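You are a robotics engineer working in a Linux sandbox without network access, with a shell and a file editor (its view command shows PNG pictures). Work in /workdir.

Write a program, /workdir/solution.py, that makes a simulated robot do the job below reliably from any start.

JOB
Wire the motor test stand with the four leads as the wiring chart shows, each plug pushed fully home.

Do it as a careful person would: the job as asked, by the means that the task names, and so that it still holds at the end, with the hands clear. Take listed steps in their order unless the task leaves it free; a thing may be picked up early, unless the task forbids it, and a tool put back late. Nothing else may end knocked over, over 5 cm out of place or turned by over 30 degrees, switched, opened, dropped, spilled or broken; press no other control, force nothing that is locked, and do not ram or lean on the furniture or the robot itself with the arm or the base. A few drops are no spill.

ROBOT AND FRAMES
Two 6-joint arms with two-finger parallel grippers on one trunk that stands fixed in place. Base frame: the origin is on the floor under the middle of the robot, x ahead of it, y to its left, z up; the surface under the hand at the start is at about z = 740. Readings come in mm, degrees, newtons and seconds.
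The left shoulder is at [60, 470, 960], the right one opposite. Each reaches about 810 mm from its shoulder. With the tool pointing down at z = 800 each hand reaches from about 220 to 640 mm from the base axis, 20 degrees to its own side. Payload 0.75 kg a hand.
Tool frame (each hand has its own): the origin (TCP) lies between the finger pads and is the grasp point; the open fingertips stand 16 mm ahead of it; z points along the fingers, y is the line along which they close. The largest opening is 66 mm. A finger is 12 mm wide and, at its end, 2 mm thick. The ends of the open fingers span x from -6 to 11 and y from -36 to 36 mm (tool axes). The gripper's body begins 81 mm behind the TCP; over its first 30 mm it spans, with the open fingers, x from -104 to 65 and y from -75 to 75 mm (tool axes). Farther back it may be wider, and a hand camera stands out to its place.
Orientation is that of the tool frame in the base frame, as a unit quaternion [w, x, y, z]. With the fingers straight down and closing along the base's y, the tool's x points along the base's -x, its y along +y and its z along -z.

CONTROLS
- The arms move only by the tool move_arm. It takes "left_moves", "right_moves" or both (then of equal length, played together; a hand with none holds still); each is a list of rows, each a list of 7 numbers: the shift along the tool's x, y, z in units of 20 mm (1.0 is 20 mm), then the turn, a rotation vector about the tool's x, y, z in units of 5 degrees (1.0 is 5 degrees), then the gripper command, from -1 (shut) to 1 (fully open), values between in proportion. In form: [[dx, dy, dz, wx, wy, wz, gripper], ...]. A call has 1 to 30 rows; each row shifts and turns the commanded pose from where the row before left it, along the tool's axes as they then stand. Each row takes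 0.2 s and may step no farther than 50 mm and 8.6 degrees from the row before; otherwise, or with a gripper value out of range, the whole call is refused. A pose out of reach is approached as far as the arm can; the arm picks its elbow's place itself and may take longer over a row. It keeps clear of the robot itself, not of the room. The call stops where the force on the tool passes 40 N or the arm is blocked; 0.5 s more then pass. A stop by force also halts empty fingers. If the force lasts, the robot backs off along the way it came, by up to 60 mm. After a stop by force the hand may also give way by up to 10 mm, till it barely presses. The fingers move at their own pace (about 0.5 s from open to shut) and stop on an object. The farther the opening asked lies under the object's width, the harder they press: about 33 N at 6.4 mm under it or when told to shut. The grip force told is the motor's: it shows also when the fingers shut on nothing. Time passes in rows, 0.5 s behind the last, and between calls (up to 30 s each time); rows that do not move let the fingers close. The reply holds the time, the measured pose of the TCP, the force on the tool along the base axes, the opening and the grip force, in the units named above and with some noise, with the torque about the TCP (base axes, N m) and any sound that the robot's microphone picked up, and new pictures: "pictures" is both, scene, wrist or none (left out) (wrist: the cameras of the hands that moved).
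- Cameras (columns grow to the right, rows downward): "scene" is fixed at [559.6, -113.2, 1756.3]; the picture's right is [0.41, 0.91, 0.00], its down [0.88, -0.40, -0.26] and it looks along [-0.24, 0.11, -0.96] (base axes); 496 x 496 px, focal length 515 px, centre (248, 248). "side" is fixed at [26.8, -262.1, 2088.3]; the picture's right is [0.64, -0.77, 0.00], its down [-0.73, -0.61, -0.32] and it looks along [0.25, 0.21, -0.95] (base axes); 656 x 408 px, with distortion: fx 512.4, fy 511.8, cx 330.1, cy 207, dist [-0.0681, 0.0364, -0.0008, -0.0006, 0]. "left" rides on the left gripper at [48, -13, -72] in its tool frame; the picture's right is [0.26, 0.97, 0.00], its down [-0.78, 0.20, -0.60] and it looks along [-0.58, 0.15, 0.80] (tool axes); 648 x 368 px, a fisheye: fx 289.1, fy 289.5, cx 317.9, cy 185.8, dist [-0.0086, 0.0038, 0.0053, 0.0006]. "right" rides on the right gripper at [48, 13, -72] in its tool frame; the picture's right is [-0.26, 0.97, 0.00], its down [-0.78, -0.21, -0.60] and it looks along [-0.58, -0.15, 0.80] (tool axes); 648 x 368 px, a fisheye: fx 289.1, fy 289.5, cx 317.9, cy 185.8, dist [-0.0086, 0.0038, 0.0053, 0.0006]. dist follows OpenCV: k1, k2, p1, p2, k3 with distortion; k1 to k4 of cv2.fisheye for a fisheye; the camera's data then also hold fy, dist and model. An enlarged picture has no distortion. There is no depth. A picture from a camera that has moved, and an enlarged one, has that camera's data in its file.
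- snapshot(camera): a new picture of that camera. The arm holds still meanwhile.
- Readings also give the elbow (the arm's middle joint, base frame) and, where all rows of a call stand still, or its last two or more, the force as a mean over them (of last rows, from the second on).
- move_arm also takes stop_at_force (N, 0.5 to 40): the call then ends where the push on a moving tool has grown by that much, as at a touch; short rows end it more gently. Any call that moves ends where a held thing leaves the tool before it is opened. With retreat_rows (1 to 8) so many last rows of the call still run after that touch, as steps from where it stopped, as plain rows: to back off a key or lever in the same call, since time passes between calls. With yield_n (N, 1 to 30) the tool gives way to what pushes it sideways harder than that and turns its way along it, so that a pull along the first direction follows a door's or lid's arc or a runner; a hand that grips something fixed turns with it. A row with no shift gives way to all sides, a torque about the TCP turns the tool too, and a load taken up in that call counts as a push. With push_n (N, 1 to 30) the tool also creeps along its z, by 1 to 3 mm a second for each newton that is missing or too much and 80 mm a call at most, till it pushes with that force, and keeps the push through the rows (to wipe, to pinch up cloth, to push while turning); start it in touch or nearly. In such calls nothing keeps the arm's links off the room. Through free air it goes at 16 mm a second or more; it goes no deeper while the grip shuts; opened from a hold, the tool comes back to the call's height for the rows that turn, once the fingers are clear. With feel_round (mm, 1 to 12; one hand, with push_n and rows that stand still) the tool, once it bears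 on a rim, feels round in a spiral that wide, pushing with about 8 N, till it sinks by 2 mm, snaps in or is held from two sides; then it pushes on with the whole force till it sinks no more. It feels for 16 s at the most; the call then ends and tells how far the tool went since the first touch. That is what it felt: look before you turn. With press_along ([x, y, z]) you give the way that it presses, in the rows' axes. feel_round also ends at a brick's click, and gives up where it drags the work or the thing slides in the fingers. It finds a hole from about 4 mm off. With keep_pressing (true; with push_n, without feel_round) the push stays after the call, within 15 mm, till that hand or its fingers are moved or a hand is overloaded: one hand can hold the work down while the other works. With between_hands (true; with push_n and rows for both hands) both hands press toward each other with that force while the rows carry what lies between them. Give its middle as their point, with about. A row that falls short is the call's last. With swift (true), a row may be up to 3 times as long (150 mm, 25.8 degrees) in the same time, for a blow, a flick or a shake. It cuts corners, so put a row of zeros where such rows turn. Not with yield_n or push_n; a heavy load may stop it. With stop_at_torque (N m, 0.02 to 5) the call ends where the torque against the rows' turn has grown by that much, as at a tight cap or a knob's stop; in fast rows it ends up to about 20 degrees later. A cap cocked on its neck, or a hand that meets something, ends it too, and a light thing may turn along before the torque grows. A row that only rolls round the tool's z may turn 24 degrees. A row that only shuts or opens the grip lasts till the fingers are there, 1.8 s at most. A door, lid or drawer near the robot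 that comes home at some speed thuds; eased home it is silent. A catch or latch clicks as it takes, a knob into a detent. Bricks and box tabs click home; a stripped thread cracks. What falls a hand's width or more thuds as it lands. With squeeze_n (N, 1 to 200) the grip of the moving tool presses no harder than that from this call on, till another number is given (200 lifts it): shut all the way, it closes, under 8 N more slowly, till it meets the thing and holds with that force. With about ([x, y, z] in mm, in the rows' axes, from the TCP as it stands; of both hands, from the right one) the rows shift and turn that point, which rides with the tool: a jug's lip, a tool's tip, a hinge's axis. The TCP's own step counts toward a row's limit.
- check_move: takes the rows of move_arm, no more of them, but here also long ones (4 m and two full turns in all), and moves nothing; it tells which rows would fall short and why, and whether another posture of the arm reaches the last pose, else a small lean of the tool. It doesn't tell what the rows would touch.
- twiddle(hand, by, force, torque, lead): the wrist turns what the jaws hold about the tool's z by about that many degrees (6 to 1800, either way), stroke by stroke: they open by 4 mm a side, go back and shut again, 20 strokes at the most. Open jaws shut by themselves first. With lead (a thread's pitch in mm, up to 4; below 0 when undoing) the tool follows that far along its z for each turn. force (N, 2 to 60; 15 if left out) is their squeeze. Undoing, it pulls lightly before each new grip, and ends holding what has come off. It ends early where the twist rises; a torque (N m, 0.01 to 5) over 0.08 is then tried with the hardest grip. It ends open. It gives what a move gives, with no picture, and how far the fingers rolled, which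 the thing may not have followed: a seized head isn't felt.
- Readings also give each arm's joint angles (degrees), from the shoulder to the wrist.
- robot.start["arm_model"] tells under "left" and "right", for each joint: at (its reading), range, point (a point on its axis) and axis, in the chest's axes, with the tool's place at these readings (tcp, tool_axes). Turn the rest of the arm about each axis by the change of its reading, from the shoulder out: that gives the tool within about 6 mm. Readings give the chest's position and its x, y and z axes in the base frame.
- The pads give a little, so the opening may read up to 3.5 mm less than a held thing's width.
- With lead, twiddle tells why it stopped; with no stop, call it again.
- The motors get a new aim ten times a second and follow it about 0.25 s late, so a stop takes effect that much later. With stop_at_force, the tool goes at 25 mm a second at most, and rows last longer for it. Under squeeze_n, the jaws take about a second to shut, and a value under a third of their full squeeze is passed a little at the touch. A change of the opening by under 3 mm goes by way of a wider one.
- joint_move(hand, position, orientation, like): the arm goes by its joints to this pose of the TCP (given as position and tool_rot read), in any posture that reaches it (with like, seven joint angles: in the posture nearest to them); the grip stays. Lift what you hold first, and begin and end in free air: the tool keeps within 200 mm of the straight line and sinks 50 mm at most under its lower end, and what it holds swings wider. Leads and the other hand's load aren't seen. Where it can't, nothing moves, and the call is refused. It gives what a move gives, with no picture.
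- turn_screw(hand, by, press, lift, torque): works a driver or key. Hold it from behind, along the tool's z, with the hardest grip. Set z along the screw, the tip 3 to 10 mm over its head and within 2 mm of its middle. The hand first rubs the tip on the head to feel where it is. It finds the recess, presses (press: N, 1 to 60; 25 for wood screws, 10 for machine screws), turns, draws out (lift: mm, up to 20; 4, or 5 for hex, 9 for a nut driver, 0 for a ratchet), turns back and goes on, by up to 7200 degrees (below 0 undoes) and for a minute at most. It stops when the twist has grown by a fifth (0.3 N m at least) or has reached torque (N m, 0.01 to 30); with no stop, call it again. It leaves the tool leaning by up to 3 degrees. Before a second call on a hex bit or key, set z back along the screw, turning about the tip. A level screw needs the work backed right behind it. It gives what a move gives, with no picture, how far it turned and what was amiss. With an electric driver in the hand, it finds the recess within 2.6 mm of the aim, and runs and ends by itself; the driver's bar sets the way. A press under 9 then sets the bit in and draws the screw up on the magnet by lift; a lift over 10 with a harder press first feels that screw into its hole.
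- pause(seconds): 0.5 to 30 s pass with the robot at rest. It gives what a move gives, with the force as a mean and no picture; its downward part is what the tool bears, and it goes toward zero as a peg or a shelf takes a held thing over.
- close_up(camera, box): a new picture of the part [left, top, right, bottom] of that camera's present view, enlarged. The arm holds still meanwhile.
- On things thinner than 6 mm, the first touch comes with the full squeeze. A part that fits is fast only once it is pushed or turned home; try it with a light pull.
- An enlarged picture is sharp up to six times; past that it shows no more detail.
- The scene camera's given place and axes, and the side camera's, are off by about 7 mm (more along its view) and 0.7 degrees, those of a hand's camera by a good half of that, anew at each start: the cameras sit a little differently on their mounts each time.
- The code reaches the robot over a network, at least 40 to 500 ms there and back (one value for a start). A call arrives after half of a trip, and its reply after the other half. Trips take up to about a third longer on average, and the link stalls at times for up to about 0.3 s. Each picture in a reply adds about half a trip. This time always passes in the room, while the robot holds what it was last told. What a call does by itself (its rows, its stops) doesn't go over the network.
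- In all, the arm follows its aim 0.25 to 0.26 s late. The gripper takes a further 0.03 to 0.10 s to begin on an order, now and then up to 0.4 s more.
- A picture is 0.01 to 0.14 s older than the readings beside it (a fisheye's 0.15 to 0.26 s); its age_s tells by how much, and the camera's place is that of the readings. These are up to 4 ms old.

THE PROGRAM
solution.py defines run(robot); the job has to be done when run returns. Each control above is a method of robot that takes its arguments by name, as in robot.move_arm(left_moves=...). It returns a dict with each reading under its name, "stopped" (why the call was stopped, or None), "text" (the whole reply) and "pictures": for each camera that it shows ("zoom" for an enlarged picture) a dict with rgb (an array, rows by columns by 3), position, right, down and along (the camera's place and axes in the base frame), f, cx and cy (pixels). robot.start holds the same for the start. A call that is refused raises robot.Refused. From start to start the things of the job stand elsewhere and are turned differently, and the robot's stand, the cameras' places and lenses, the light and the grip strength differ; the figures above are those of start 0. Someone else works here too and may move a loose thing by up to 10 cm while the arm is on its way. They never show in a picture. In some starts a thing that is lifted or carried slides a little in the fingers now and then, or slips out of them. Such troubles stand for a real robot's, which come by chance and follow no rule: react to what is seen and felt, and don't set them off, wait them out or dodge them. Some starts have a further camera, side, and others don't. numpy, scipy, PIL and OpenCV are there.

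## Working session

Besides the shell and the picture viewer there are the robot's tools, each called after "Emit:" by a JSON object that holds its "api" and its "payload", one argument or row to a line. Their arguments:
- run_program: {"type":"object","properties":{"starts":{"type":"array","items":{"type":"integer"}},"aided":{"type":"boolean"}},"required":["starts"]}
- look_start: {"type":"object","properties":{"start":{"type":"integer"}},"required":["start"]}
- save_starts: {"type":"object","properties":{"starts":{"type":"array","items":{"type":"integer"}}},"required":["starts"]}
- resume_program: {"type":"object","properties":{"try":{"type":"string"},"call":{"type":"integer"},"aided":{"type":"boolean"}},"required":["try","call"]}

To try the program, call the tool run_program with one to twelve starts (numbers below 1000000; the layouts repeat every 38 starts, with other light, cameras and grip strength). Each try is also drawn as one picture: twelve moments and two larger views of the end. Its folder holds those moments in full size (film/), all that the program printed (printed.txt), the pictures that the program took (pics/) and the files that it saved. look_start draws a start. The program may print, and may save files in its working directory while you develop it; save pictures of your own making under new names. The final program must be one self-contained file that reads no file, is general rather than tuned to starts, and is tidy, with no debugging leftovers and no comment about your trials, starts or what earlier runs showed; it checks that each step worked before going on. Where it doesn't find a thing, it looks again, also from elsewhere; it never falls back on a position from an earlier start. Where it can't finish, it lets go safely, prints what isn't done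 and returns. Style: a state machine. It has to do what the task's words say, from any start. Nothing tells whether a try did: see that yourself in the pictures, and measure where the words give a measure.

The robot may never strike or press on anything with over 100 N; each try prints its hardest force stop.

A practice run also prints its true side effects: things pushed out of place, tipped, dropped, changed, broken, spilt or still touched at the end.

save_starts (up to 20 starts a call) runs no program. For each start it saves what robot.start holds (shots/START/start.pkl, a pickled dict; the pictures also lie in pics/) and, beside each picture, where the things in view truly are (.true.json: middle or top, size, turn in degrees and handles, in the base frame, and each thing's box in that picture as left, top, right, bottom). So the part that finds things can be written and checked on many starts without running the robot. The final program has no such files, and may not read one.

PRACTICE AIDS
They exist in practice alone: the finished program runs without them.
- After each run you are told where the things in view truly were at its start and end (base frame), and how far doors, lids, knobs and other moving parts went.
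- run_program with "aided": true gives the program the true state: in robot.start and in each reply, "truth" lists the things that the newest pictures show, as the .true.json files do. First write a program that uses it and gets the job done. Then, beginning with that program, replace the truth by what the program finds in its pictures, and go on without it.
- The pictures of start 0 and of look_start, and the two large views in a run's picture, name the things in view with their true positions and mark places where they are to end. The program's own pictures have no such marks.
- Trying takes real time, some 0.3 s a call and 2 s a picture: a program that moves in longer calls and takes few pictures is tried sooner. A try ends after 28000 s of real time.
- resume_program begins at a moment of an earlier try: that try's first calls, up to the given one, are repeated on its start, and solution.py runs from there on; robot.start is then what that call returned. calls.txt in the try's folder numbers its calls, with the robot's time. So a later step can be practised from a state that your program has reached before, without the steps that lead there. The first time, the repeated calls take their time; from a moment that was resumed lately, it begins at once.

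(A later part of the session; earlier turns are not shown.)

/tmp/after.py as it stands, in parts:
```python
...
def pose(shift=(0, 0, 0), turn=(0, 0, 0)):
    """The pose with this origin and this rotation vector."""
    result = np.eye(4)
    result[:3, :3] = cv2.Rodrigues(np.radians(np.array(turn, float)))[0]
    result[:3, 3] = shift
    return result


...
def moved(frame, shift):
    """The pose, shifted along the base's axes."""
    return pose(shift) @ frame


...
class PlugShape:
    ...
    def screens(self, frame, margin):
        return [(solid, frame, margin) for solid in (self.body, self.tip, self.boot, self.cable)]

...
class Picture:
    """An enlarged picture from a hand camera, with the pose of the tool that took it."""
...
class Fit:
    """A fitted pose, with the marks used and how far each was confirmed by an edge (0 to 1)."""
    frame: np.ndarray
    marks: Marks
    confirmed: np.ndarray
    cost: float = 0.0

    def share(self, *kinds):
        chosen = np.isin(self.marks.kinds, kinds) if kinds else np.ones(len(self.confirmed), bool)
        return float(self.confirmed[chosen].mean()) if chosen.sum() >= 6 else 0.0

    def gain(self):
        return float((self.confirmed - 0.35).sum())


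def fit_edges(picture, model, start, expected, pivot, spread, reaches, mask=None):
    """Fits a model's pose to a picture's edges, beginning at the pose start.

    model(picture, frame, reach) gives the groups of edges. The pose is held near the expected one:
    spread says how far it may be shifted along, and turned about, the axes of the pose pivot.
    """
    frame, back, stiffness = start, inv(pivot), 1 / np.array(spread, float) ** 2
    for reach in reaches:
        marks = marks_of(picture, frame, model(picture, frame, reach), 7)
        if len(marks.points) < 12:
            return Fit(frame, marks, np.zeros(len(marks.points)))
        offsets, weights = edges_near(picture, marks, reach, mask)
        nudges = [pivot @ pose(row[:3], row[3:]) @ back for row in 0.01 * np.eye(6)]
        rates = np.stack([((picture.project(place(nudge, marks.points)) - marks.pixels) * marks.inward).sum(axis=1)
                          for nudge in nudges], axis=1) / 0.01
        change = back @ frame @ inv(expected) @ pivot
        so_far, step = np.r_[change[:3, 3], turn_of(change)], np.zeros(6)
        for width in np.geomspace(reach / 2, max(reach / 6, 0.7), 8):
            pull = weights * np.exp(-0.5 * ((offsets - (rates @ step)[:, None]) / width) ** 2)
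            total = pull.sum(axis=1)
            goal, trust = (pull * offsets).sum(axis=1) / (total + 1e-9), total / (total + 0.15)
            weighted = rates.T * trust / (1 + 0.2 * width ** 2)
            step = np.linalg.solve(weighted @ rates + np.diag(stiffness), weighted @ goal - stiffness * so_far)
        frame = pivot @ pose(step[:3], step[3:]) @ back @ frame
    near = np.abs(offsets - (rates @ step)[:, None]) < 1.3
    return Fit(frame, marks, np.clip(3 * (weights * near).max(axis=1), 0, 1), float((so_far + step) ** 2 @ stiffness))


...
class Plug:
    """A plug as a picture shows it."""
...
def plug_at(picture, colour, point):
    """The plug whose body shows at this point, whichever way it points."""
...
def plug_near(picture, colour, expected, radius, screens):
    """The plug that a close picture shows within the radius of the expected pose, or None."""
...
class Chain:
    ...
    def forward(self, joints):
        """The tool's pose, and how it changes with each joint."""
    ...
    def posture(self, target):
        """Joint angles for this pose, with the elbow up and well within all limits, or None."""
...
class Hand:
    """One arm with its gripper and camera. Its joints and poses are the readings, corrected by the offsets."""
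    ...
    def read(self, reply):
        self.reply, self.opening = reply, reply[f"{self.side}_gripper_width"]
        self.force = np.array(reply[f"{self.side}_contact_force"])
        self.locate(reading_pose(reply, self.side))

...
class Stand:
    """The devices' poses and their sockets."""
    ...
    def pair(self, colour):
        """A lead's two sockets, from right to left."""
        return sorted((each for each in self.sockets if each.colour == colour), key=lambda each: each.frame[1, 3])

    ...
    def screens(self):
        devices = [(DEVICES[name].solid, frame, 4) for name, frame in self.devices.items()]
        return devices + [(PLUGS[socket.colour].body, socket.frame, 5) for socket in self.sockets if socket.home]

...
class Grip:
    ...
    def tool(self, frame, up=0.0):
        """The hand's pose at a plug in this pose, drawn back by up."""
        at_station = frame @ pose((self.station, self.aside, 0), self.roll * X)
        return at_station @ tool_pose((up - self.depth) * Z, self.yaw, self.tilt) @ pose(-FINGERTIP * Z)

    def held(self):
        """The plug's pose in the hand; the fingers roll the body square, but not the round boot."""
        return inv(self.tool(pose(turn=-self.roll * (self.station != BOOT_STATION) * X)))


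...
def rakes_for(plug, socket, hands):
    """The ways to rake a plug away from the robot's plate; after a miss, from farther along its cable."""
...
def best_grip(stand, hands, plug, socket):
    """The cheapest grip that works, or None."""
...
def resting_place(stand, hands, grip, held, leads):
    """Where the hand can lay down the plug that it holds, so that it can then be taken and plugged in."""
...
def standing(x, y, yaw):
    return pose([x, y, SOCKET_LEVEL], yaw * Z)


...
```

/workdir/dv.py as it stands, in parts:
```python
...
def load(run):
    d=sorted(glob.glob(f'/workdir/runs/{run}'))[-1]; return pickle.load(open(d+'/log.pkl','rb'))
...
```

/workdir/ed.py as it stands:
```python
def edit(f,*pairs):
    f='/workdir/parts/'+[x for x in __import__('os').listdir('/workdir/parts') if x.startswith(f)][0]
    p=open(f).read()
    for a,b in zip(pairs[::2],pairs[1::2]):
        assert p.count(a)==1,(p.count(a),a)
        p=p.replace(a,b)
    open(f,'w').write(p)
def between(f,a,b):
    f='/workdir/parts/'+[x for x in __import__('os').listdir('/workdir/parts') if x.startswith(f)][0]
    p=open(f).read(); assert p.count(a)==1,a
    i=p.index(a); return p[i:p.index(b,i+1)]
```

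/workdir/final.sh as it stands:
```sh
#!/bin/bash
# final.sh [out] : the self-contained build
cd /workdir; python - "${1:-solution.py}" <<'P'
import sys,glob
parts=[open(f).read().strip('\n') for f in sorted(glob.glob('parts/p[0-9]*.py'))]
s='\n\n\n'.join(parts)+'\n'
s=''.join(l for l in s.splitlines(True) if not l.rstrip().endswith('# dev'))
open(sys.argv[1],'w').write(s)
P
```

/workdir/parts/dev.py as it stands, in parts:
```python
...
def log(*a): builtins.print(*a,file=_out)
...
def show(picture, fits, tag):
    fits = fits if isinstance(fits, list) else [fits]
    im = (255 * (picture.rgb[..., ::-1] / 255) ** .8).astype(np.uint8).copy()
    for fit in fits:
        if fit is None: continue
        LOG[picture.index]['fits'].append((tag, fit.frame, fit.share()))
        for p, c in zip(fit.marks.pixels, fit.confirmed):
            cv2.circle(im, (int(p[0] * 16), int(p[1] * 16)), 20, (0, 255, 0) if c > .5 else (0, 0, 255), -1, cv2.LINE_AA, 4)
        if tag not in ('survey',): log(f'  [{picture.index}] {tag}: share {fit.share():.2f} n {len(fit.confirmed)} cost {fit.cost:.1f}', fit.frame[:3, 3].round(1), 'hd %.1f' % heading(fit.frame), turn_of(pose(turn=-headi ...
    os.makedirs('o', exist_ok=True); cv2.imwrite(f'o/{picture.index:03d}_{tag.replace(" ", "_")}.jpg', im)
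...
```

```bash
cd /workdir && python - <<'EOF'
from ed import *
edit('p5','''        self.force = np.array(reply[f"{self.side}_contact_force"])
''','''        self.force = np.array(reply[f"{self.side}_contact_force"])  # dev
''')
edit('p3','''    cost: float = 0.0
''','',''', float((so_far + step) ** 2 @ stiffness))''',''')''')
edit('dev',''' cost {fit.cost:.1f}''','')
EOF
./final.sh /tmp/after.py; cat > /tmp/eq.py <<'EOF'
import sys,pickle,types,numpy as np,cv2
sys.path.insert(0,'/tmp')
import before,after
from scipy.spatial import KDTree
st=pickle.load(open('/workdir/shots/11/start.pkl','rb'))
LOG,_=pickle.load(open('/workdir/runs/042_start158/log.pkl','rb'))
def go(M):
    out=[]
    rob=types.SimpleNamespace(start=st)
    hands=[M.Hand(rob,s) for s in('left','right')]
    stand=M.Stand({'jog box':M.standing(478,321,0),'servo drive':M.standing(478,95,0),'motor block':M.standing(477,-215,0)})
    n=0
    for e in LOG:
        for tag,fr,sh in e['fits']:
            c=tag.split()[0]
            if c in M.PLUGS and n<8 and fr[2,3]<760:
                n+=1
                pic=M.Picture(dict(rgb=cv2.imdecode(e['jpg'],1),f=e['f'],cx=e['cx'],cy=e['cy']),e['tool'],e['mount'],e['w'],e['white'])
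                p=M.plug_near(pic,c,M.moved(fr,[8,-9,0]),75,stand.screens())
                if p is None: out.append(np.zeros(1)); continue
                out.append(p.frame); out.append(np.array([p.likeness]))
                out.append(M.plug_at(pic,c,p.middle).fit.frame)
                for sock in stand.pair(c):
                    g=M.best_grip(stand,hands,p,sock)
                    out.append(np.array([g.cost,g.tilt,g.roll,g.station,g.direct]) if g else np.zeros(1))
                    if g:
                        h=g.hand; h.joints=h.chain.posture(g.tool(p.frame)); h.tool=h.chain.forward(h.joints)[0]
                        r=M.resting_place(stand,hands,g,g.held(),KDTree(np.random.RandomState(1).rand(300,2)*[200,600]+[250,-300]))
                        out.append(np.zeros(1) if r is None else r)
                p2=M.Plug(c,M.Fit(M.pose([215,100,748],80*M.Z),None,None),pic)
                out.append(np.array([g.cost for g in M.rakes_for(p2,stand.pair(c)[0],hands)]))
    return out
a,b=go(before),go(after)
print(len(a),len(b),max(np.abs(x-y).max() for x,y in zip(a,b)))
EOF
python /tmp/eq.py; python lint.py /tmp/after.py | tail -3
```

```text
64 64 0.0
unused globals {'run'}
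unused attrs {'__init__'}
self attrs never set {'BOOT', 'STIFFNESS', 'USED', 'SOCKET_HEIGHT', 'TOP', 'BODY'}
```

```bash
cd /workdir && ./final.sh && python -c "import solution; print('ok')" && grep -c "" solution.py && grep -n "# dev\|log(\|show(\|pickle" solution.py; cp solution.py final_v1.py
```

```text
ok
1658
304:        red, blue = np.log(relative[..., 0] / relative[..., 1]), np.log(relative[..., 2] / relative[..., 1])
493:    return name == min(DEVICES, key=lambda each: norm(np.log(seen / DEVICES[each].paint)))
```

Emit:
{"api": "run_program", "payload": {
  "starts": [228,229,230,231,232,233,234,235]
}}

```text
start 228: the program ran to its end; ended at 701 s after 565 calls; force stops 0; side effects: none; picture: runs/043_start228/film.png
truly, at the start (base frame, mm): orange lead middle [419.0, -125.0, 745.0]; orange plug middle [414.0, 78.0, 750.0], turned 1.0 degrees; orange plug middle [420.0, -328.0, 750.0], turned -179.0 degrees; grey lead middle [350.0, 179.0, 744.0]; grey plug middle [418.0, 349.0, 748.0], turned -23.0 degrees; grey plug middle [272.0, 15.0, 748.0], turned 150.0 degrees; yellow lead middle [307.0, -104.0, 743.0]; yellow plug middle [401.0, 129.0, 748.0], turned -31.0 degrees; yellow plug middle [237.0, -347.0, 748.0], turned 164.0 degrees; green lead middle [311.0, -19.0, 744.0]; green plug middle [281.0, 292.0, 747.0], turned 4.0 degrees; green plug middle [323.0, -330.0, 747.0], turned 175.0 degrees; wiring chart middle [736.0, -4.0, 873.0], turned -90.0 degrees
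truly, at the end (base frame, mm): orange lead middle [362.0, -75.0, 762.0]; orange plug middle [469.0, 5.0, 776.0], turned -90.0 degrees; orange plug middle [469.0, -155.0, 776.0], turned -90.0 degrees; grey lead middle [370.0, 254.0, 763.0]; grey plug middle [468.0, 320.0, 776.0], turned -90.0 degrees; grey plug middle [468.0, 185.0, 776.0], turned -90.0 degrees; yellow lead middle [351.0, -79.0, 757.0]; yellow plug middle [469.0, 65.0, 776.0], turned -90.0 degrees; yellow plug middle [469.0, -215.0, 776.0], turned -90.0 degrees; green lead middle [342.0, -72.0, 754.0]; green plug middle [468.0, 125.0, 776.0], turned -90.0 degrees; green plug middle [469.0, -275.0, 776.0], turned -90.0 degrees
All eight plugs are home.

start 229: the program ran to its end; ended at 887 s after 706 calls; force stops 0; side effects: none; picture: runs/043_start229/film.png
truly, at the start (base frame, mm): orange lead middle [406.0, -189.0, 745.0]; orange plug middle [404.0, 14.0, 750.0], turned 0.0 degrees; orange plug middle [404.0, -392.0, 750.0], turned 180.0 degrees; grey lead middle [406.0, 85.0, 744.0]; grey plug middle [355.0, 260.0, 748.0], turned 15.0 degrees; grey plug middle [455.0, -91.0, 748.0], turned -164.0 degrees; yellow lead middle [265.0, -106.0, 743.0]; yellow plug middle [201.0, 139.0, 748.0], turned 14.0 degrees; yellow plug middle [327.0, -351.0, 748.0], turned -166.0 degrees; green lead middle [345.0, -160.0, 743.0]; green plug middle [427.0, 140.0, 747.0], turned -21.0 degrees; green plug middle [284.0, -466.0, 747.0], turned 170.0 degrees
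truly, at the end (base frame, mm): orange lead middle [362.0, -126.0, 763.0]; orange plug middle [469.0, -45.0, 776.0], turned -90.0 degrees; orange plug middle [469.0, -205.0, 776.0], turned -89.0 degrees; grey lead middle [375.0, 193.0, 758.0]; grey plug middle [468.0, 270.0, 776.0], turned -90.0 degrees; grey plug middle [469.0, 135.0, 776.0], turned -90.0 degrees; yellow lead middle [351.0, -123.0, 757.0]; yellow plug middle [469.0, 15.0, 776.0], turned -90.0 degrees; yellow plug middle [469.0, -265.0, 776.0], turned -90.0 degrees; green lead middle [346.0, -132.0, 753.0]; green plug middle [468.0, 75.0, 776.0], turned -90.0 degrees; green plug middle [469.0, -325.0, 776.0], turned -90.0 degrees
All eight plugs are home.

start 230: the program ran to its end; ended at 688 s after 625 calls; force stops 0; side effects: none; picture: runs/043_start230/film.png
truly, at the start (base frame, mm): orange lead middle [434.0, -102.0, 745.0]; orange plug middle [450.0, 100.0, 750.0], turned -5.0 degrees; orange plug middle [414.0, -304.0, 750.0], turned 175.0 degrees; grey lead middle [371.0, 249.0, 744.0]; grey plug middle [334.0, 427.0, 748.0], turned 11.0 degrees; grey plug middle [407.0, 70.0, 748.0], turned -168.0 degrees; yellow lead middle [327.0, -116.0, 743.0]; yellow plug middle [282.0, 133.0, 748.0], turned 10.0 degrees; yellow plug middle [369.0, -366.0, 748.0], turned -170.0 degrees; green lead middle [264.0, -101.0, 743.0]; green plug middle [249.0, 211.0, 747.0], turned 2.0 degrees; green plug middle [274.0, -413.0, 747.0], turned -178.0 degrees
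truly, at the end (base frame, mm): orange lead middle [362.0, -76.0, 767.0]; orange plug middle [469.0, 5.0, 776.0], turned -74.0 degrees; orange plug middle [469.0, -155.0, 776.0], turned 169.0 degrees; grey lead middle [370.0, 254.0, 763.0]; grey plug middle [468.0, 320.0, 776.0], turned -90.0 degrees; grey plug middle [468.0, 185.0, 776.0], turned -90.0 degrees; yellow lead middle [352.0, -76.0, 756.0]; yellow plug middle [469.0, 65.0, 776.0], turned -90.0 degrees; yellow plug middle [469.0, -215.0, 776.0], turned -90.0 degrees; green lead middle [337.0, -73.0, 755.0]; green plug middle [468.0, 125.0, 776.0], turned -90.0 degrees; green plug middle [469.0, -275.0, 776.0], turned -90.0 degrees
All eight plugs are home.

start 231: the program ran to its end; ended at 735 s after 654 calls; force stops 0; side effects: none; picture: runs/043_start231/film.png
truly, at the start (base frame, mm): orange lead middle [362.0, -109.0, 747.0]; orange plug middle [342.0, 94.0, 751.0], turned 6.0 degrees; orange plug middle [369.0, -311.0, 750.0], turned 179.0 degrees; grey lead middle [370.0, 58.0, 744.0]; grey plug middle [401.0, 238.0, 748.0], turned -10.0 degrees; grey plug middle [336.0, -122.0, 748.0], turned 170.0 degrees; yellow lead middle [309.0, -95.0, 748.0]; yellow plug middle [269.0, 154.0, 748.0], turned 6.0 degrees; yellow plug middle [365.0, -340.0, 770.0], turned -167.0 degrees; green lead middle [349.0, -151.0, 743.0]; green plug middle [403.0, 157.0, 747.0], turned -10.0 degrees; green plug middle [291.0, -458.0, 747.0], turned 172.0 degrees; wiring chart middle [718.0, 57.0, 873.0], turned -91.0 degrees
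truly, at the end (base frame, mm): orange lead middle [362.0, -75.0, 766.0]; orange plug middle [469.0, 5.0, 776.0], turned 67.0 degrees; orange plug middle [469.0, -155.0, 776.0], turned 129.0 degrees; grey lead middle [371.0, 250.0, 760.0]; grey plug middle [468.0, 320.0, 776.0], turned -90.0 degrees; grey plug middle [468.0, 185.0, 776.0], turned -90.0 degrees; yellow lead middle [351.0, -74.0, 757.0]; yellow plug middle [469.0, 65.0, 776.0], turned -90.0 degrees; yellow plug middle [469.0, -215.0, 776.0], turned -90.0 degrees; green lead middle [346.0, -81.0, 753.0]; green plug middle [468.0, 125.0, 776.0], turned -90.0 degrees; green plug middle [468.0, -275.0, 776.0], turned -90.0 degrees
All eight plugs are home.

start 232: the program ran to its end; ended at 918 s after 639 calls; force stops 0; side effects: none; picture: runs/043_start232/film.png
truly, at the start (base frame, mm): orange lead middle [369.0, -143.0, 745.0]; orange plug middle [360.0, 60.0, 750.0], turned 2.0 degrees; orange plug middle [375.0, -346.0, 750.0], turned -178.0 degrees; grey lead middle [361.0, 162.0, 745.0]; grey plug middle [425.0, 331.0, 748.0], turned -16.0 degrees; grey plug middle [255.0, 17.0, 749.0], turned 136.0 degrees; yellow lead middle [323.0, -14.0, 743.0]; yellow plug middle [294.0, 237.0, 748.0], turned 6.0 degrees; yellow plug middle [348.0, -266.0, 748.0], turned -174.0 degrees; green lead middle [239.0, 35.0, 743.0]; green plug middle [289.0, 343.0, 747.0], turned -9.0 degrees; green plug middle [186.0, -273.0, 747.0], turned 171.0 degrees; wiring chart middle [726.0, 44.0, 873.0], turned -87.0 degrees
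truly, at the end (base frame, mm): orange lead middle [362.0, -75.0, 762.0]; orange plug middle [469.0, 5.0, 776.0], turned -90.0 degrees; orange plug middle [469.0, -155.0, 776.0], turned -89.0 degrees; grey lead middle [370.0, 254.0, 763.0]; grey plug middle [468.0, 320.0, 776.0], turned -90.0 degrees; grey plug middle [468.0, 185.0, 776.0], turned -90.0 degrees; yellow lead middle [352.0, -73.0, 756.0]; yellow plug middle [469.0, 65.0, 776.0], turned -90.0 degrees; yellow plug middle [469.0, -215.0, 776.0], turned -90.0 degrees; green lead middle [338.0, -76.0, 754.0]; green plug middle [469.0, 125.0, 776.0], turned -90.0 degrees; green plug middle [468.0, -275.0, 776.0], turned -90.0 degrees
All eight plugs are home.

start 233: the program ran to its end; ended at 959 s after 657 calls; force stops 0; side effects: none; picture: runs/043_start233/film.png
truly, at the start (base frame, mm): orange lead middle [365.0, 55.0, 746.0]; orange plug middle [395.0, 255.0, 750.0], turned -6.0 degrees; orange plug middle [313.0, -141.0, 751.0], turned 162.0 degrees; grey lead middle [425.0, 141.0, 744.0]; grey plug middle [408.0, 323.0, 748.0], turned 5.0 degrees; grey plug middle [439.0, -41.0, 748.0], turned -175.0 degrees; yellow lead middle [340.0, -81.0, 743.0]; yellow plug middle [291.0, 167.0, 748.0], turned 11.0 degrees; yellow plug middle [387.0, -329.0, 748.0], turned -169.0 degrees; green lead middle [242.0, 56.0, 743.0]; green plug middle [292.0, 365.0, 747.0], turned -9.0 degrees; green plug middle [189.0, -252.0, 747.0], turned 171.0 degrees
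truly, at the end (base frame, mm): orange lead middle [362.0, -25.0, 763.0]; orange plug middle [469.0, 55.0, 776.0], turned -90.0 degrees; orange plug middle [469.0, -105.0, 776.0], turned -89.0 degrees; grey lead middle [370.0, 303.0, 762.0]; grey plug middle [468.0, 370.0, 776.0], turned -90.0 degrees; grey plug middle [468.0, 235.0, 776.0], turned -90.0 degrees; yellow lead middle [351.0, -24.0, 756.0]; yellow plug middle [469.0, 115.0, 776.0], turned -90.0 degrees; yellow plug middle [469.0, -165.0, 776.0], turned -90.0 degrees; green lead middle [338.0, -25.0, 754.0]; green plug middle [468.0, 175.0, 776.0], turned -90.0 degrees; green plug middle [468.0, -225.0, 776.0], turned -90.0 degrees
All eight plugs are home.

start 234: the program ran to its end; ended at 713 s after 565 calls; force stops 0; side effects: none; picture: runs/043_start234/film.png
truly, at the start (base frame, mm): orange lead middle [396.0, -78.0, 745.0]; orange plug middle [419.0, 123.0, 750.0], turned -7.0 degrees; orange plug middle [370.0, -280.0, 750.0], turned 173.0 degrees; grey lead middle [428.0, 231.0, 744.0]; grey plug middle [407.0, 412.0, 748.0], turned 6.0 degrees; grey plug middle [446.0, 49.0, 748.0], turned -174.0 degrees; yellow lead middle [286.0, 5.0, 743.0]; yellow plug middle [308.0, 257.0, 748.0], turned -5.0 degrees; yellow plug middle [261.0, -246.0, 748.0], turned 175.0 degrees; green lead middle [332.0, 98.0, 743.0]; green plug middle [329.0, 410.0, 747.0], turned 0.0 degrees; green plug middle [331.0, -215.0, 747.0], turned -180.0 degrees; wiring chart middle [727.0, 79.0, 873.0], turned -89.0 degrees
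truly, at the end (base frame, mm): orange lead middle [362.0, -75.0, 762.0]; orange plug middle [469.0, 5.0, 776.0], turned -90.0 degrees; orange plug middle [469.0, -155.0, 776.0], turned -90.0 degrees; grey lead middle [371.0, 251.0, 760.0]; grey plug middle [468.0, 320.0, 776.0], turned -90.0 degrees; grey plug middle [468.0, 185.0, 776.0], turned -90.0 degrees; yellow lead middle [351.0, -75.0, 756.0]; yellow plug middle [469.0, 65.0, 776.0], turned -90.0 degrees; yellow plug middle [469.0, -215.0, 776.0], turned -90.0 degrees; green lead middle [339.0, -71.0, 754.0]; green plug middle [468.0, 125.0, 776.0], turned -90.0 degrees; green plug middle [469.0, -275.0, 776.0], turned -90.0 degrees
All eight plugs are home.

start 235: the program ran to its end; ended at 913 s after 702 calls; force stops 0; side effects: none; picture: runs/043_start235/film.png
truly, at the start (base frame, mm): orange lead middle [416.0, -147.0, 745.0]; orange plug middle [423.0, 56.0, 750.0], turned -3.0 degrees; orange plug middle [405.0, -350.0, 750.0], turned 178.0 degrees; grey lead middle [388.0, 97.0, 744.0]; grey plug middle [397.0, 279.0, 748.0], turned -3.0 degrees; grey plug middle [376.0, -85.0, 748.0], turned 177.0 degrees; yellow lead middle [441.0, -124.0, 743.0]; yellow plug middle [437.0, 129.0, 748.0], turned 0.0 degrees; yellow plug middle [441.0, -377.0, 748.0], turned -180.0 degrees; green lead middle [257.0, -71.0, 743.0]; green plug middle [248.0, 241.0, 747.0], turned 1.0 degrees; green plug middle [262.0, -383.0, 747.0], turned -179.0 degrees
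truly, at the end (base frame, mm): orange lead middle [412.0, -74.0, 763.0]; orange plug middle [519.0, 5.0, 776.0], turned -90.0 degrees; orange plug middle [519.0, -155.0, 776.0], turned -90.0 degrees; grey lead middle [420.0, 254.0, 763.0]; grey plug middle [518.0, 320.0, 776.0], turned -90.0 degrees; grey plug middle [518.0, 185.0, 776.0], turned -90.0 degrees; yellow lead middle [403.0, -81.0, 755.0]; yellow plug middle [519.0, 65.0, 776.0], turned -90.0 degrees; yellow plug middle [519.0, -215.0, 776.0], turned -90.0 degrees; green lead middle [394.0, -87.0, 759.0]; green plug middle [518.0, 125.0, 776.0], turned -90.0 degrees; green plug middle [518.0, -275.0, 776.0], turned -90.0 degrees
All eight plugs are home.
```

View /workdir/runs/043_start231/film.png

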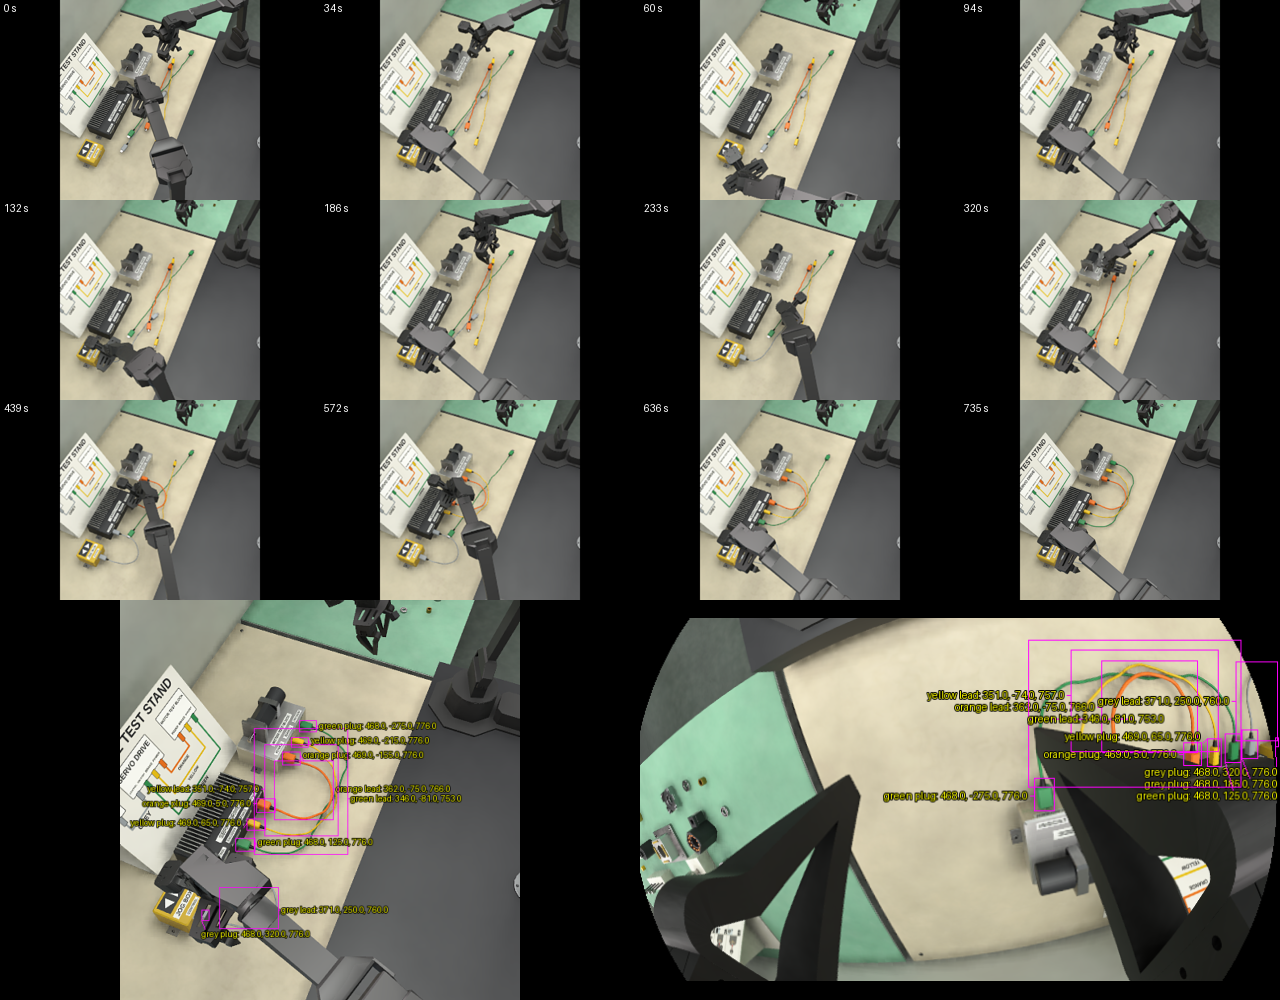

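```bash
cd /workdir && ls runs/043_start231 runs/043_start231/film | head -30; cat runs/043_start231/printed.txt; sed -n 1,12p runs/043_start231/calls.txt
```

```text
runs/043_start231:
calls.txt
film
film.png
pics
printed.txt
solution.py

runs/043_start231/film:
00_0s.png
01_34s.png
02_60s.png
03_94s.png
04_132s.png
05_186s.png
06_233s.png
07_320s.png
08_439s.png
09_572s.png
10_636s.png
11_735s.png
All eight plugs are home.
1 2.0 s move_arm
2 4.0 s move_arm
3 5.1 s pause
4 5.2 s close_up
5 6.4 s pause
6 6.4 s close_up
7 7.8 s pause
8 7.9 s close_up
9 9.1 s pause
10 9.2 s close_up
11 10.9 s move_arm
12 12.0 s pause
```

Emit:
{"api": "run_program", "payload": {
  "starts": [236,237,238,239,240,241,242,243]
}}

```text
start 236: the program ran to its end; ended at 862 s after 651 calls; force stops 0; side effects: none; picture: runs/044_start236/film.png
truly, at the start (base frame, mm): orange lead middle [371.0, -59.0, 745.0]; orange plug middle [392.0, 143.0, 750.0], turned -6.0 degrees; orange plug middle [348.0, -260.0, 750.0], turned 174.0 degrees; grey lead middle [295.0, 114.0, 744.0]; grey plug middle [274.0, 296.0, 748.0], turned 6.0 degrees; grey plug middle [314.0, -67.0, 748.0], turned -174.0 degrees; yellow lead middle [279.0, -63.0, 743.0]; yellow plug middle [267.0, 190.0, 748.0], turned 5.0 degrees; yellow plug middle [276.0, -316.0, 748.0], turned 179.0 degrees; green lead middle [228.0, 83.0, 743.0]; green plug middle [248.0, 395.0, 747.0], turned -4.0 degrees; green plug middle [204.0, -228.0, 747.0], turned 176.0 degrees; wiring chart middle [725.0, 73.0, 873.0], turned -90.0 degrees
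truly, at the end (base frame, mm): orange lead middle [362.0, -26.0, 762.0]; orange plug middle [469.0, 55.0, 776.0], turned -90.0 degrees; orange plug middle [469.0, -105.0, 776.0], turned -89.0 degrees; grey lead middle [370.0, 304.0, 762.0]; grey plug middle [468.0, 370.0, 776.0], turned -90.0 degrees; grey plug middle [468.0, 235.0, 776.0], turned -90.0 degrees; yellow lead middle [351.0, -24.0, 756.0]; yellow plug middle [469.0, 115.0, 776.0], turned -90.0 degrees; yellow plug middle [469.0, -165.0, 776.0], turned -90.0 degrees; green lead middle [337.0, -26.0, 754.0]; green plug middle [468.0, 175.0, 776.0], turned -90.0 degrees; green plug middle [468.0, -225.0, 776.0], turned -90.0 degrees
All eight plugs are home.

start 237: the program ran to its end; ended at 647 s after 590 calls; force stops 0; side effects: none; picture: runs/044_start237/film.png
truly, at the start (base frame, mm): orange lead middle [433.0, -62.0, 745.0]; orange plug middle [455.0, 139.0, 750.0], turned -8.0 degrees; orange plug middle [428.0, -265.0, 750.0], turned -177.0 degrees; grey lead middle [362.0, 140.0, 744.0]; grey plug middle [340.0, 321.0, 748.0], turned 10.0 degrees; grey plug middle [368.0, -43.0, 748.0], turned -179.0 degrees; yellow lead middle [330.0, -38.0, 743.0]; yellow plug middle [310.0, 213.0, 748.0], turned 11.0 degrees; yellow plug middle [316.0, -290.0, 748.0], turned 176.0 degrees; green lead middle [398.0, -81.0, 743.0]; green plug middle [410.0, 231.0, 747.0], turned -2.0 degrees; green plug middle [383.0, -393.0, 747.0], turned 177.0 degrees
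truly, at the end (base frame, mm): orange lead middle [412.0, -26.0, 762.0]; orange plug middle [519.0, 55.0, 776.0], turned -90.0 degrees; orange plug middle [519.0, -105.0, 776.0], turned -89.0 degrees; grey lead middle [420.0, 304.0, 765.0]; grey plug middle [518.0, 370.0, 776.0], turned -90.0 degrees; grey plug middle [518.0, 235.0, 776.0], turned -90.0 degrees; yellow lead middle [401.0, -24.0, 757.0]; yellow plug middle [519.0, 115.0, 776.0], turned -90.0 degrees; yellow plug middle [519.0, -165.0, 776.0], turned -89.0 degrees; green lead middle [397.0, -30.0, 753.0]; green plug middle [518.0, 175.0, 776.0], turned -90.0 degrees; green plug middle [519.0, -225.0, 776.0], turned -90.0 degrees
All eight plugs are home.

start 238: the program ran to its end; ended at 787 s after 688 calls; force stops 0; side effects: none; picture: runs/044_start238/film.png
truly, at the start (base frame, mm): orange lead middle [411.0, -104.0, 745.0]; orange plug middle [388.0, 98.0, 750.0], turned 6.0 degrees; orange plug middle [431.0, -306.0, 750.0], turned -174.0 degrees; grey lead middle [326.0, 35.0, 744.0]; grey plug middle [320.0, 217.0, 748.0], turned 0.0 degrees; grey plug middle [345.0, -146.0, 748.0], turned -171.0 degrees; yellow lead middle [313.0, -108.0, 743.0]; yellow plug middle [289.0, 144.0, 748.0], turned 5.0 degrees; yellow plug middle [335.0, -360.0, 748.0], turned -175.0 degrees; green lead middle [256.0, 15.0, 743.0]; green plug middle [283.0, 326.0, 747.0], turned -5.0 degrees; green plug middle [226.0, -296.0, 747.0], turned 175.0 degrees
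truly, at the end (base frame, mm): orange lead middle [362.0, -76.0, 762.0]; orange plug middle [469.0, 5.0, 776.0], turned -90.0 degrees; orange plug middle [469.0, -155.0, 776.0], turned -89.0 degrees; grey lead middle [370.0, 254.0, 763.0]; grey plug middle [468.0, 320.0, 776.0], turned -90.0 degrees; grey plug middle [469.0, 185.0, 776.0], turned -90.0 degrees; yellow lead middle [351.0, -75.0, 756.0]; yellow plug middle [469.0, 65.0, 776.0], turned -90.0 degrees; yellow plug middle [469.0, -215.0, 776.0], turned -90.0 degrees; green lead middle [337.0, -76.0, 754.0]; green plug middle [468.0, 125.0, 776.0], turned -90.0 degrees; green plug middle [468.0, -275.0, 776.0], turned -90.0 degrees
All eight plugs are home.

start 239: the program ran to its end; ended at 928 s after 657 calls; force stops 0; side effects: none; picture: runs/044_start239/film.png
truly, at the start (base frame, mm): orange lead middle [370.0, -156.0, 746.0]; orange plug middle [357.0, 46.0, 751.0], turned 5.0 degrees; orange plug middle [369.0, -359.0, 750.0], turned 178.0 degrees; grey lead middle [386.0, 86.0, 744.0]; grey plug middle [345.0, 262.0, 748.0], turned 5.0 degrees; grey plug middle [427.0, -89.0, 748.0], turned -176.0 degrees; yellow lead middle [377.0, 15.0, 745.0]; yellow plug middle [426.0, 263.0, 748.0], turned -12.0 degrees; yellow plug middle [327.0, -233.0, 748.0], turned 169.0 degrees; green lead middle [204.0, 35.0, 743.0]; green plug middle [204.0, 348.0, 747.0], turned 0.0 degrees; green plug middle [200.0, -277.0, 747.0], turned 180.0 degrees; wiring chart middle [724.0, 30.0, 873.0], turned -89.0 degrees
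truly, at the end (base frame, mm): orange lead middle [362.0, -76.0, 763.0]; orange plug middle [469.0, 5.0, 776.0], turned -90.0 degrees; orange plug middle [469.0, -155.0, 776.0], turned -89.0 degrees; grey lead middle [378.0, 240.0, 759.0]; grey plug middle [468.0, 320.0, 776.0], turned -90.0 degrees; grey plug middle [468.0, 185.0, 776.0], turned -90.0 degrees; yellow lead middle [351.0, -74.0, 756.0]; yellow plug middle [469.0, 65.0, 776.0], turned -90.0 degrees; yellow plug middle [469.0, -215.0, 776.0], turned -90.0 degrees; green lead middle [337.0, -76.0, 755.0]; green plug middle [468.0, 125.0, 776.0], turned -90.0 degrees; green plug middle [468.0, -275.0, 776.0], turned -90.0 degrees
All eight plugs are home.

start 240: the program ran to its end; ended at 770 s after 642 calls; force stops 0; side effects: none; picture: runs/044_start240/film.png
truly, at the start (base frame, mm): orange lead middle [408.0, -135.0, 745.0]; orange plug middle [435.0, 67.0, 750.0], turned -8.0 degrees; orange plug middle [378.0, -335.0, 750.0], turned 172.0 degrees; grey lead middle [411.0, 118.0, 747.0]; grey plug middle [393.0, 300.0, 748.0], turned 5.0 degrees; grey plug middle [444.0, -61.0, 750.0], turned -164.0 degrees; yellow lead middle [335.0, -182.0, 743.0]; yellow plug middle [383.0, 66.0, 748.0], turned -11.0 degrees; yellow plug middle [285.0, -430.0, 748.0], turned 169.0 degrees; green lead middle [232.0, -106.0, 743.0]; green plug middle [238.0, 207.0, 747.0], turned -2.0 degrees; green plug middle [222.0, -418.0, 747.0], turned 178.0 degrees
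truly, at the end (base frame, mm): orange lead middle [362.0, -75.0, 763.0]; orange plug middle [469.0, 5.0, 776.0], turned -90.0 degrees; orange plug middle [469.0, -155.0, 776.0], turned -90.0 degrees; grey lead middle [371.0, 251.0, 760.0]; grey plug middle [468.0, 320.0, 776.0], turned -90.0 degrees; grey plug middle [468.0, 185.0, 776.0], turned -90.0 degrees; yellow lead middle [351.0, -74.0, 756.0]; yellow plug middle [469.0, 65.0, 776.0], turned -90.0 degrees; yellow plug middle [469.0, -215.0, 776.0], turned -90.0 degrees; green lead middle [337.0, -77.0, 754.0]; green plug middle [468.0, 125.0, 776.0], turned -90.0 degrees; green plug middle [468.0, -275.0, 776.0], turned -90.0 degrees
All eight plugs are home.

start 241: the program ran to its end; ended at 897 s after 682 calls; force stops 0; side effects: none; picture: runs/044_start241/film.png
truly, at the start (base frame, mm): orange lead middle [389.0, -14.0, 747.0]; orange plug middle [371.0, 189.0, 750.0], turned 4.0 degrees; orange plug middle [402.0, -216.0, 750.0], turned -176.0 degrees; grey lead middle [381.0, 310.0, 744.0]; grey plug middle [441.0, 482.0, 748.0], turned -20.0 degrees; grey plug middle [319.0, 138.0, 748.0], turned 161.0 degrees; yellow lead middle [377.0, -61.0, 743.0]; yellow plug middle [411.0, 189.0, 748.0], turned 0.0 degrees; yellow plug middle [331.0, -310.0, 748.0], turned 171.0 degrees; green lead middle [213.0, 16.0, 743.0]; green plug middle [201.0, 328.0, 747.0], turned 2.0 degrees; green plug middle [222.0, -297.0, 747.0], turned -178.0 degrees
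truly, at the end (base frame, mm): orange lead middle [362.0, -25.0, 762.0]; orange plug middle [469.0, 55.0, 776.0], turned -90.0 degrees; orange plug middle [469.0, -105.0, 776.0], turned -90.0 degrees; grey lead middle [370.0, 304.0, 762.0]; grey plug middle [468.0, 370.0, 776.0], turned -90.0 degrees; grey plug middle [469.0, 235.0, 776.0], turned -90.0 degrees; yellow lead middle [351.0, -24.0, 756.0]; yellow plug middle [469.0, 115.0, 776.0], turned -90.0 degrees; yellow plug middle [469.0, -165.0, 776.0], turned -90.0 degrees; green lead middle [337.0, -26.0, 755.0]; green plug middle [468.0, 175.0, 776.0], turned -90.0 degrees; green plug middle [468.0, -225.0, 776.0], turned -90.0 degrees
All eight plugs are home.

start 242: the program ran to its end; ended at 1388 s after 1139 calls; force stops 0; side effects: none; picture: runs/044_start242/film.png
truly, at the start (base frame, mm): orange lead middle [472.0, -152.0, 747.0]; orange plug middle [488.0, 50.0, 750.0], turned 0.0 degrees; orange plug middle [435.0, -351.0, 751.0], turned 169.0 degrees; grey lead middle [405.0, 51.0, 745.0]; grey plug middle [444.0, 229.0, 748.0], turned -13.0 degrees; grey plug middle [361.0, -126.0, 749.0], turned 166.0 degrees; yellow lead middle [461.0, -185.0, 743.0]; yellow plug middle [426.0, 65.0, 748.0], turned 6.0 degrees; yellow plug middle [494.0, -436.0, 748.0], turned -173.0 degrees; green lead middle [375.0, 11.0, 743.0]; green plug middle [359.0, 323.0, 747.0], turned 3.0 degrees; green plug middle [388.0, -301.0, 747.0], turned -177.0 degrees
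truly, at the end (base frame, mm): orange lead middle [412.0, -75.0, 761.0]; orange plug middle [519.0, 5.0, 776.0], turned -90.0 degrees; orange plug middle [519.0, -155.0, 776.0], turned -90.0 degrees; grey lead middle [479.0, 242.0, 774.0]; grey plug middle [518.0, 320.0, 776.0], turned 90.0 degrees; grey plug middle [518.0, 185.0, 775.0], turned -89.0 degrees; yellow lead middle [403.0, -71.0, 754.0]; yellow plug middle [519.0, 65.0, 776.0], turned -90.0 degrees; yellow plug middle [519.0, -215.0, 776.0], turned -90.0 degrees; green lead middle [416.0, -44.0, 760.0]; green plug middle [518.0, 125.0, 776.0], turned -91.0 degrees; green plug middle [518.0, -275.0, 776.0], turned -90.0 degrees
All eight plugs are home.

start 243: the program ran to its end; ended at 792 s after 734 calls; force stops 0; side effects: none; picture: runs/044_start243/film.png
truly, at the start (base frame, mm): orange lead middle [445.0, -61.0, 745.0]; orange plug middle [450.0, 142.0, 750.0], turned -2.0 degrees; orange plug middle [437.0, -264.0, 750.0], turned 178.0 degrees; grey lead middle [363.0, 266.0, 744.0]; grey plug middle [360.0, 449.0, 748.0], turned 1.0 degrees; grey plug middle [364.0, 84.0, 748.0], turned -179.0 degrees; yellow lead middle [254.0, -122.0, 743.0]; yellow plug middle [197.0, 125.0, 748.0], turned 14.0 degrees; yellow plug middle [307.0, -369.0, 748.0], turned -167.0 degrees; green lead middle [211.0, 81.0, 743.0]; green plug middle [192.0, 393.0, 747.0], turned 3.0 degrees; green plug middle [226.0, -231.0, 747.0], turned -177.0 degrees
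truly, at the end (base frame, mm): orange lead middle [362.0, -75.0, 763.0]; orange plug middle [469.0, 5.0, 776.0], turned -90.0 degrees; orange plug middle [469.0, -155.0, 776.0], turned -90.0 degrees; grey lead middle [370.0, 254.0, 764.0]; grey plug middle [468.0, 320.0, 776.0], turned -90.0 degrees; grey plug middle [468.0, 185.0, 776.0], turned -90.0 degrees; yellow lead middle [351.0, -75.0, 756.0]; yellow plug middle [469.0, 65.0, 776.0], turned -90.0 degrees; yellow plug middle [469.0, -215.0, 776.0], turned -89.0 degrees; green lead middle [337.0, -76.0, 755.0]; green plug middle [468.0, 125.0, 776.0], turned -90.0 degrees; green plug middle [468.0, -275.0, 776.0], turned -90.0 degrees
All eight plugs are home.
```

View /workdir/runs/044_start242/film.png

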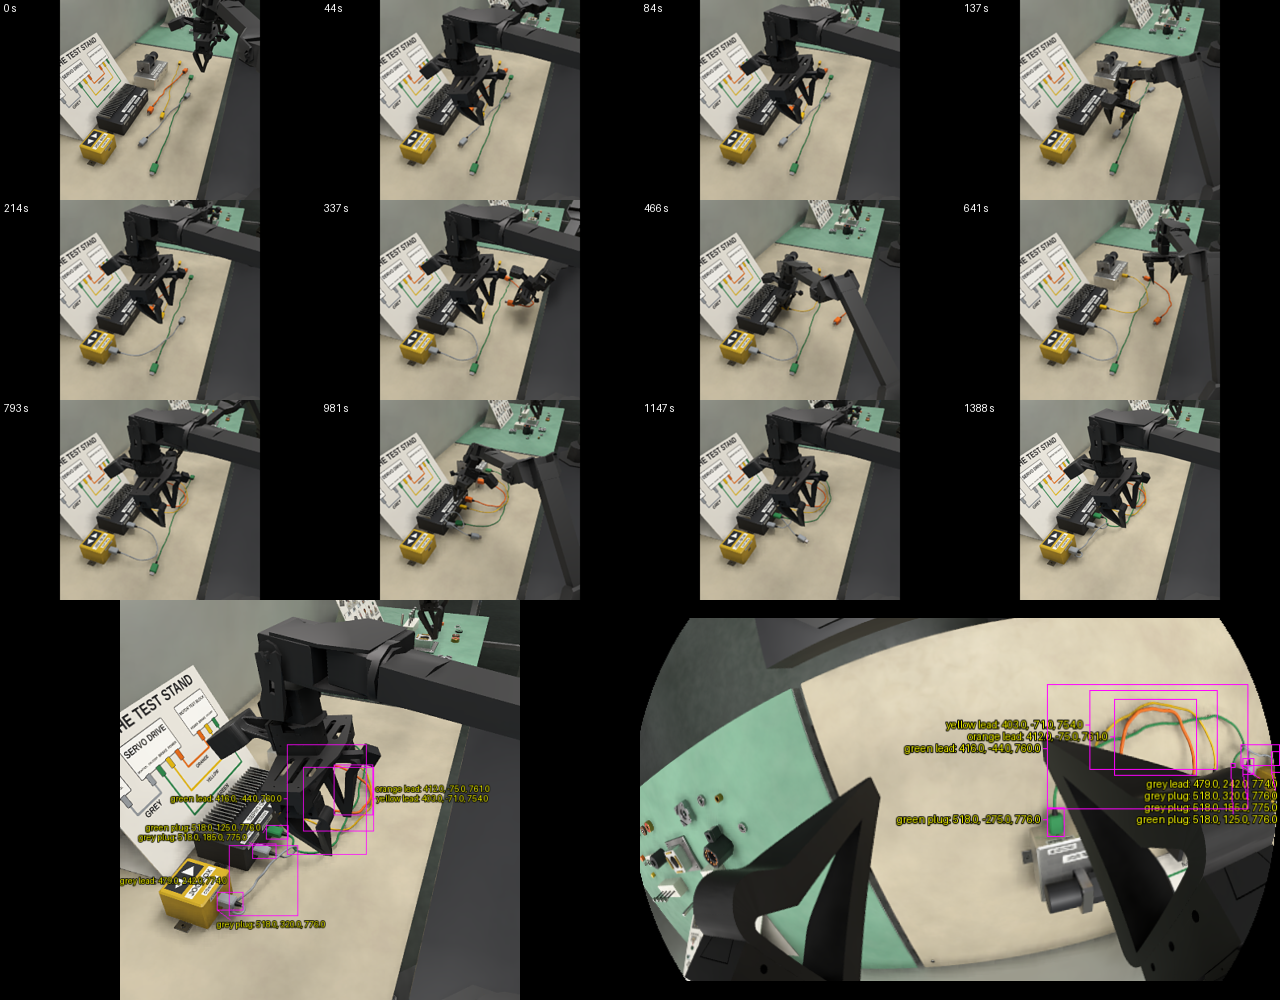

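```bash
cd /workdir && ls runs/044_start242/pics | tail -30; ls runs/044_start242/pics | wc -l; ls runs/044_start242/film
```

```text
952_zoom.json
952_zoom.png
955_zoom.json
955_zoom.png
958_zoom.json
958_zoom.png
961_zoom.json
961_zoom.png
967_zoom.json
967_zoom.png
970_zoom.json
970_zoom.png
973_zoom.json
973_zoom.png
976_zoom.json
976_zoom.png
979_zoom.json
979_zoom.png
982_zoom.json
982_zoom.png
985_zoom.json
985_zoom.png
988_zoom.json
988_zoom.png
992_zoom.json
992_zoom.png
995_zoom.json
995_zoom.png
998_zoom.json
998_zoom.png
630
00_0s.png
01_44s.png
02_84s.png
03_137s.png
04_214s.png
05_337s.png
06_466s.png
07_641s.png
08_793s.png
09_981s.png
10_1147s.png
11_1388s.png
```

```bash
cd /workdir && python - <<'EOF'
import glob,cv2,numpy as np,os
fs=sorted(glob.glob('runs/044_start242/pics/*_zoom.png'),key=lambda f:int(os.path.basename(f).split('_')[0]))[-9:]
ims=[cv2.putText(cv2.resize(cv2.imread(f),(420,420)),os.path.basename(f),(5,20),0,.6,(0,0,255),2) for f in fs]
cv2.imwrite('v/a.png',np.vstack([np.hstack(ims[i:i+3]) for i in (0,3,6)]))
EOF
grep -v "pause\|close_up" runs/044_start242/calls.txt | awk 'NF>4' | head
```

```text
(no output)
```

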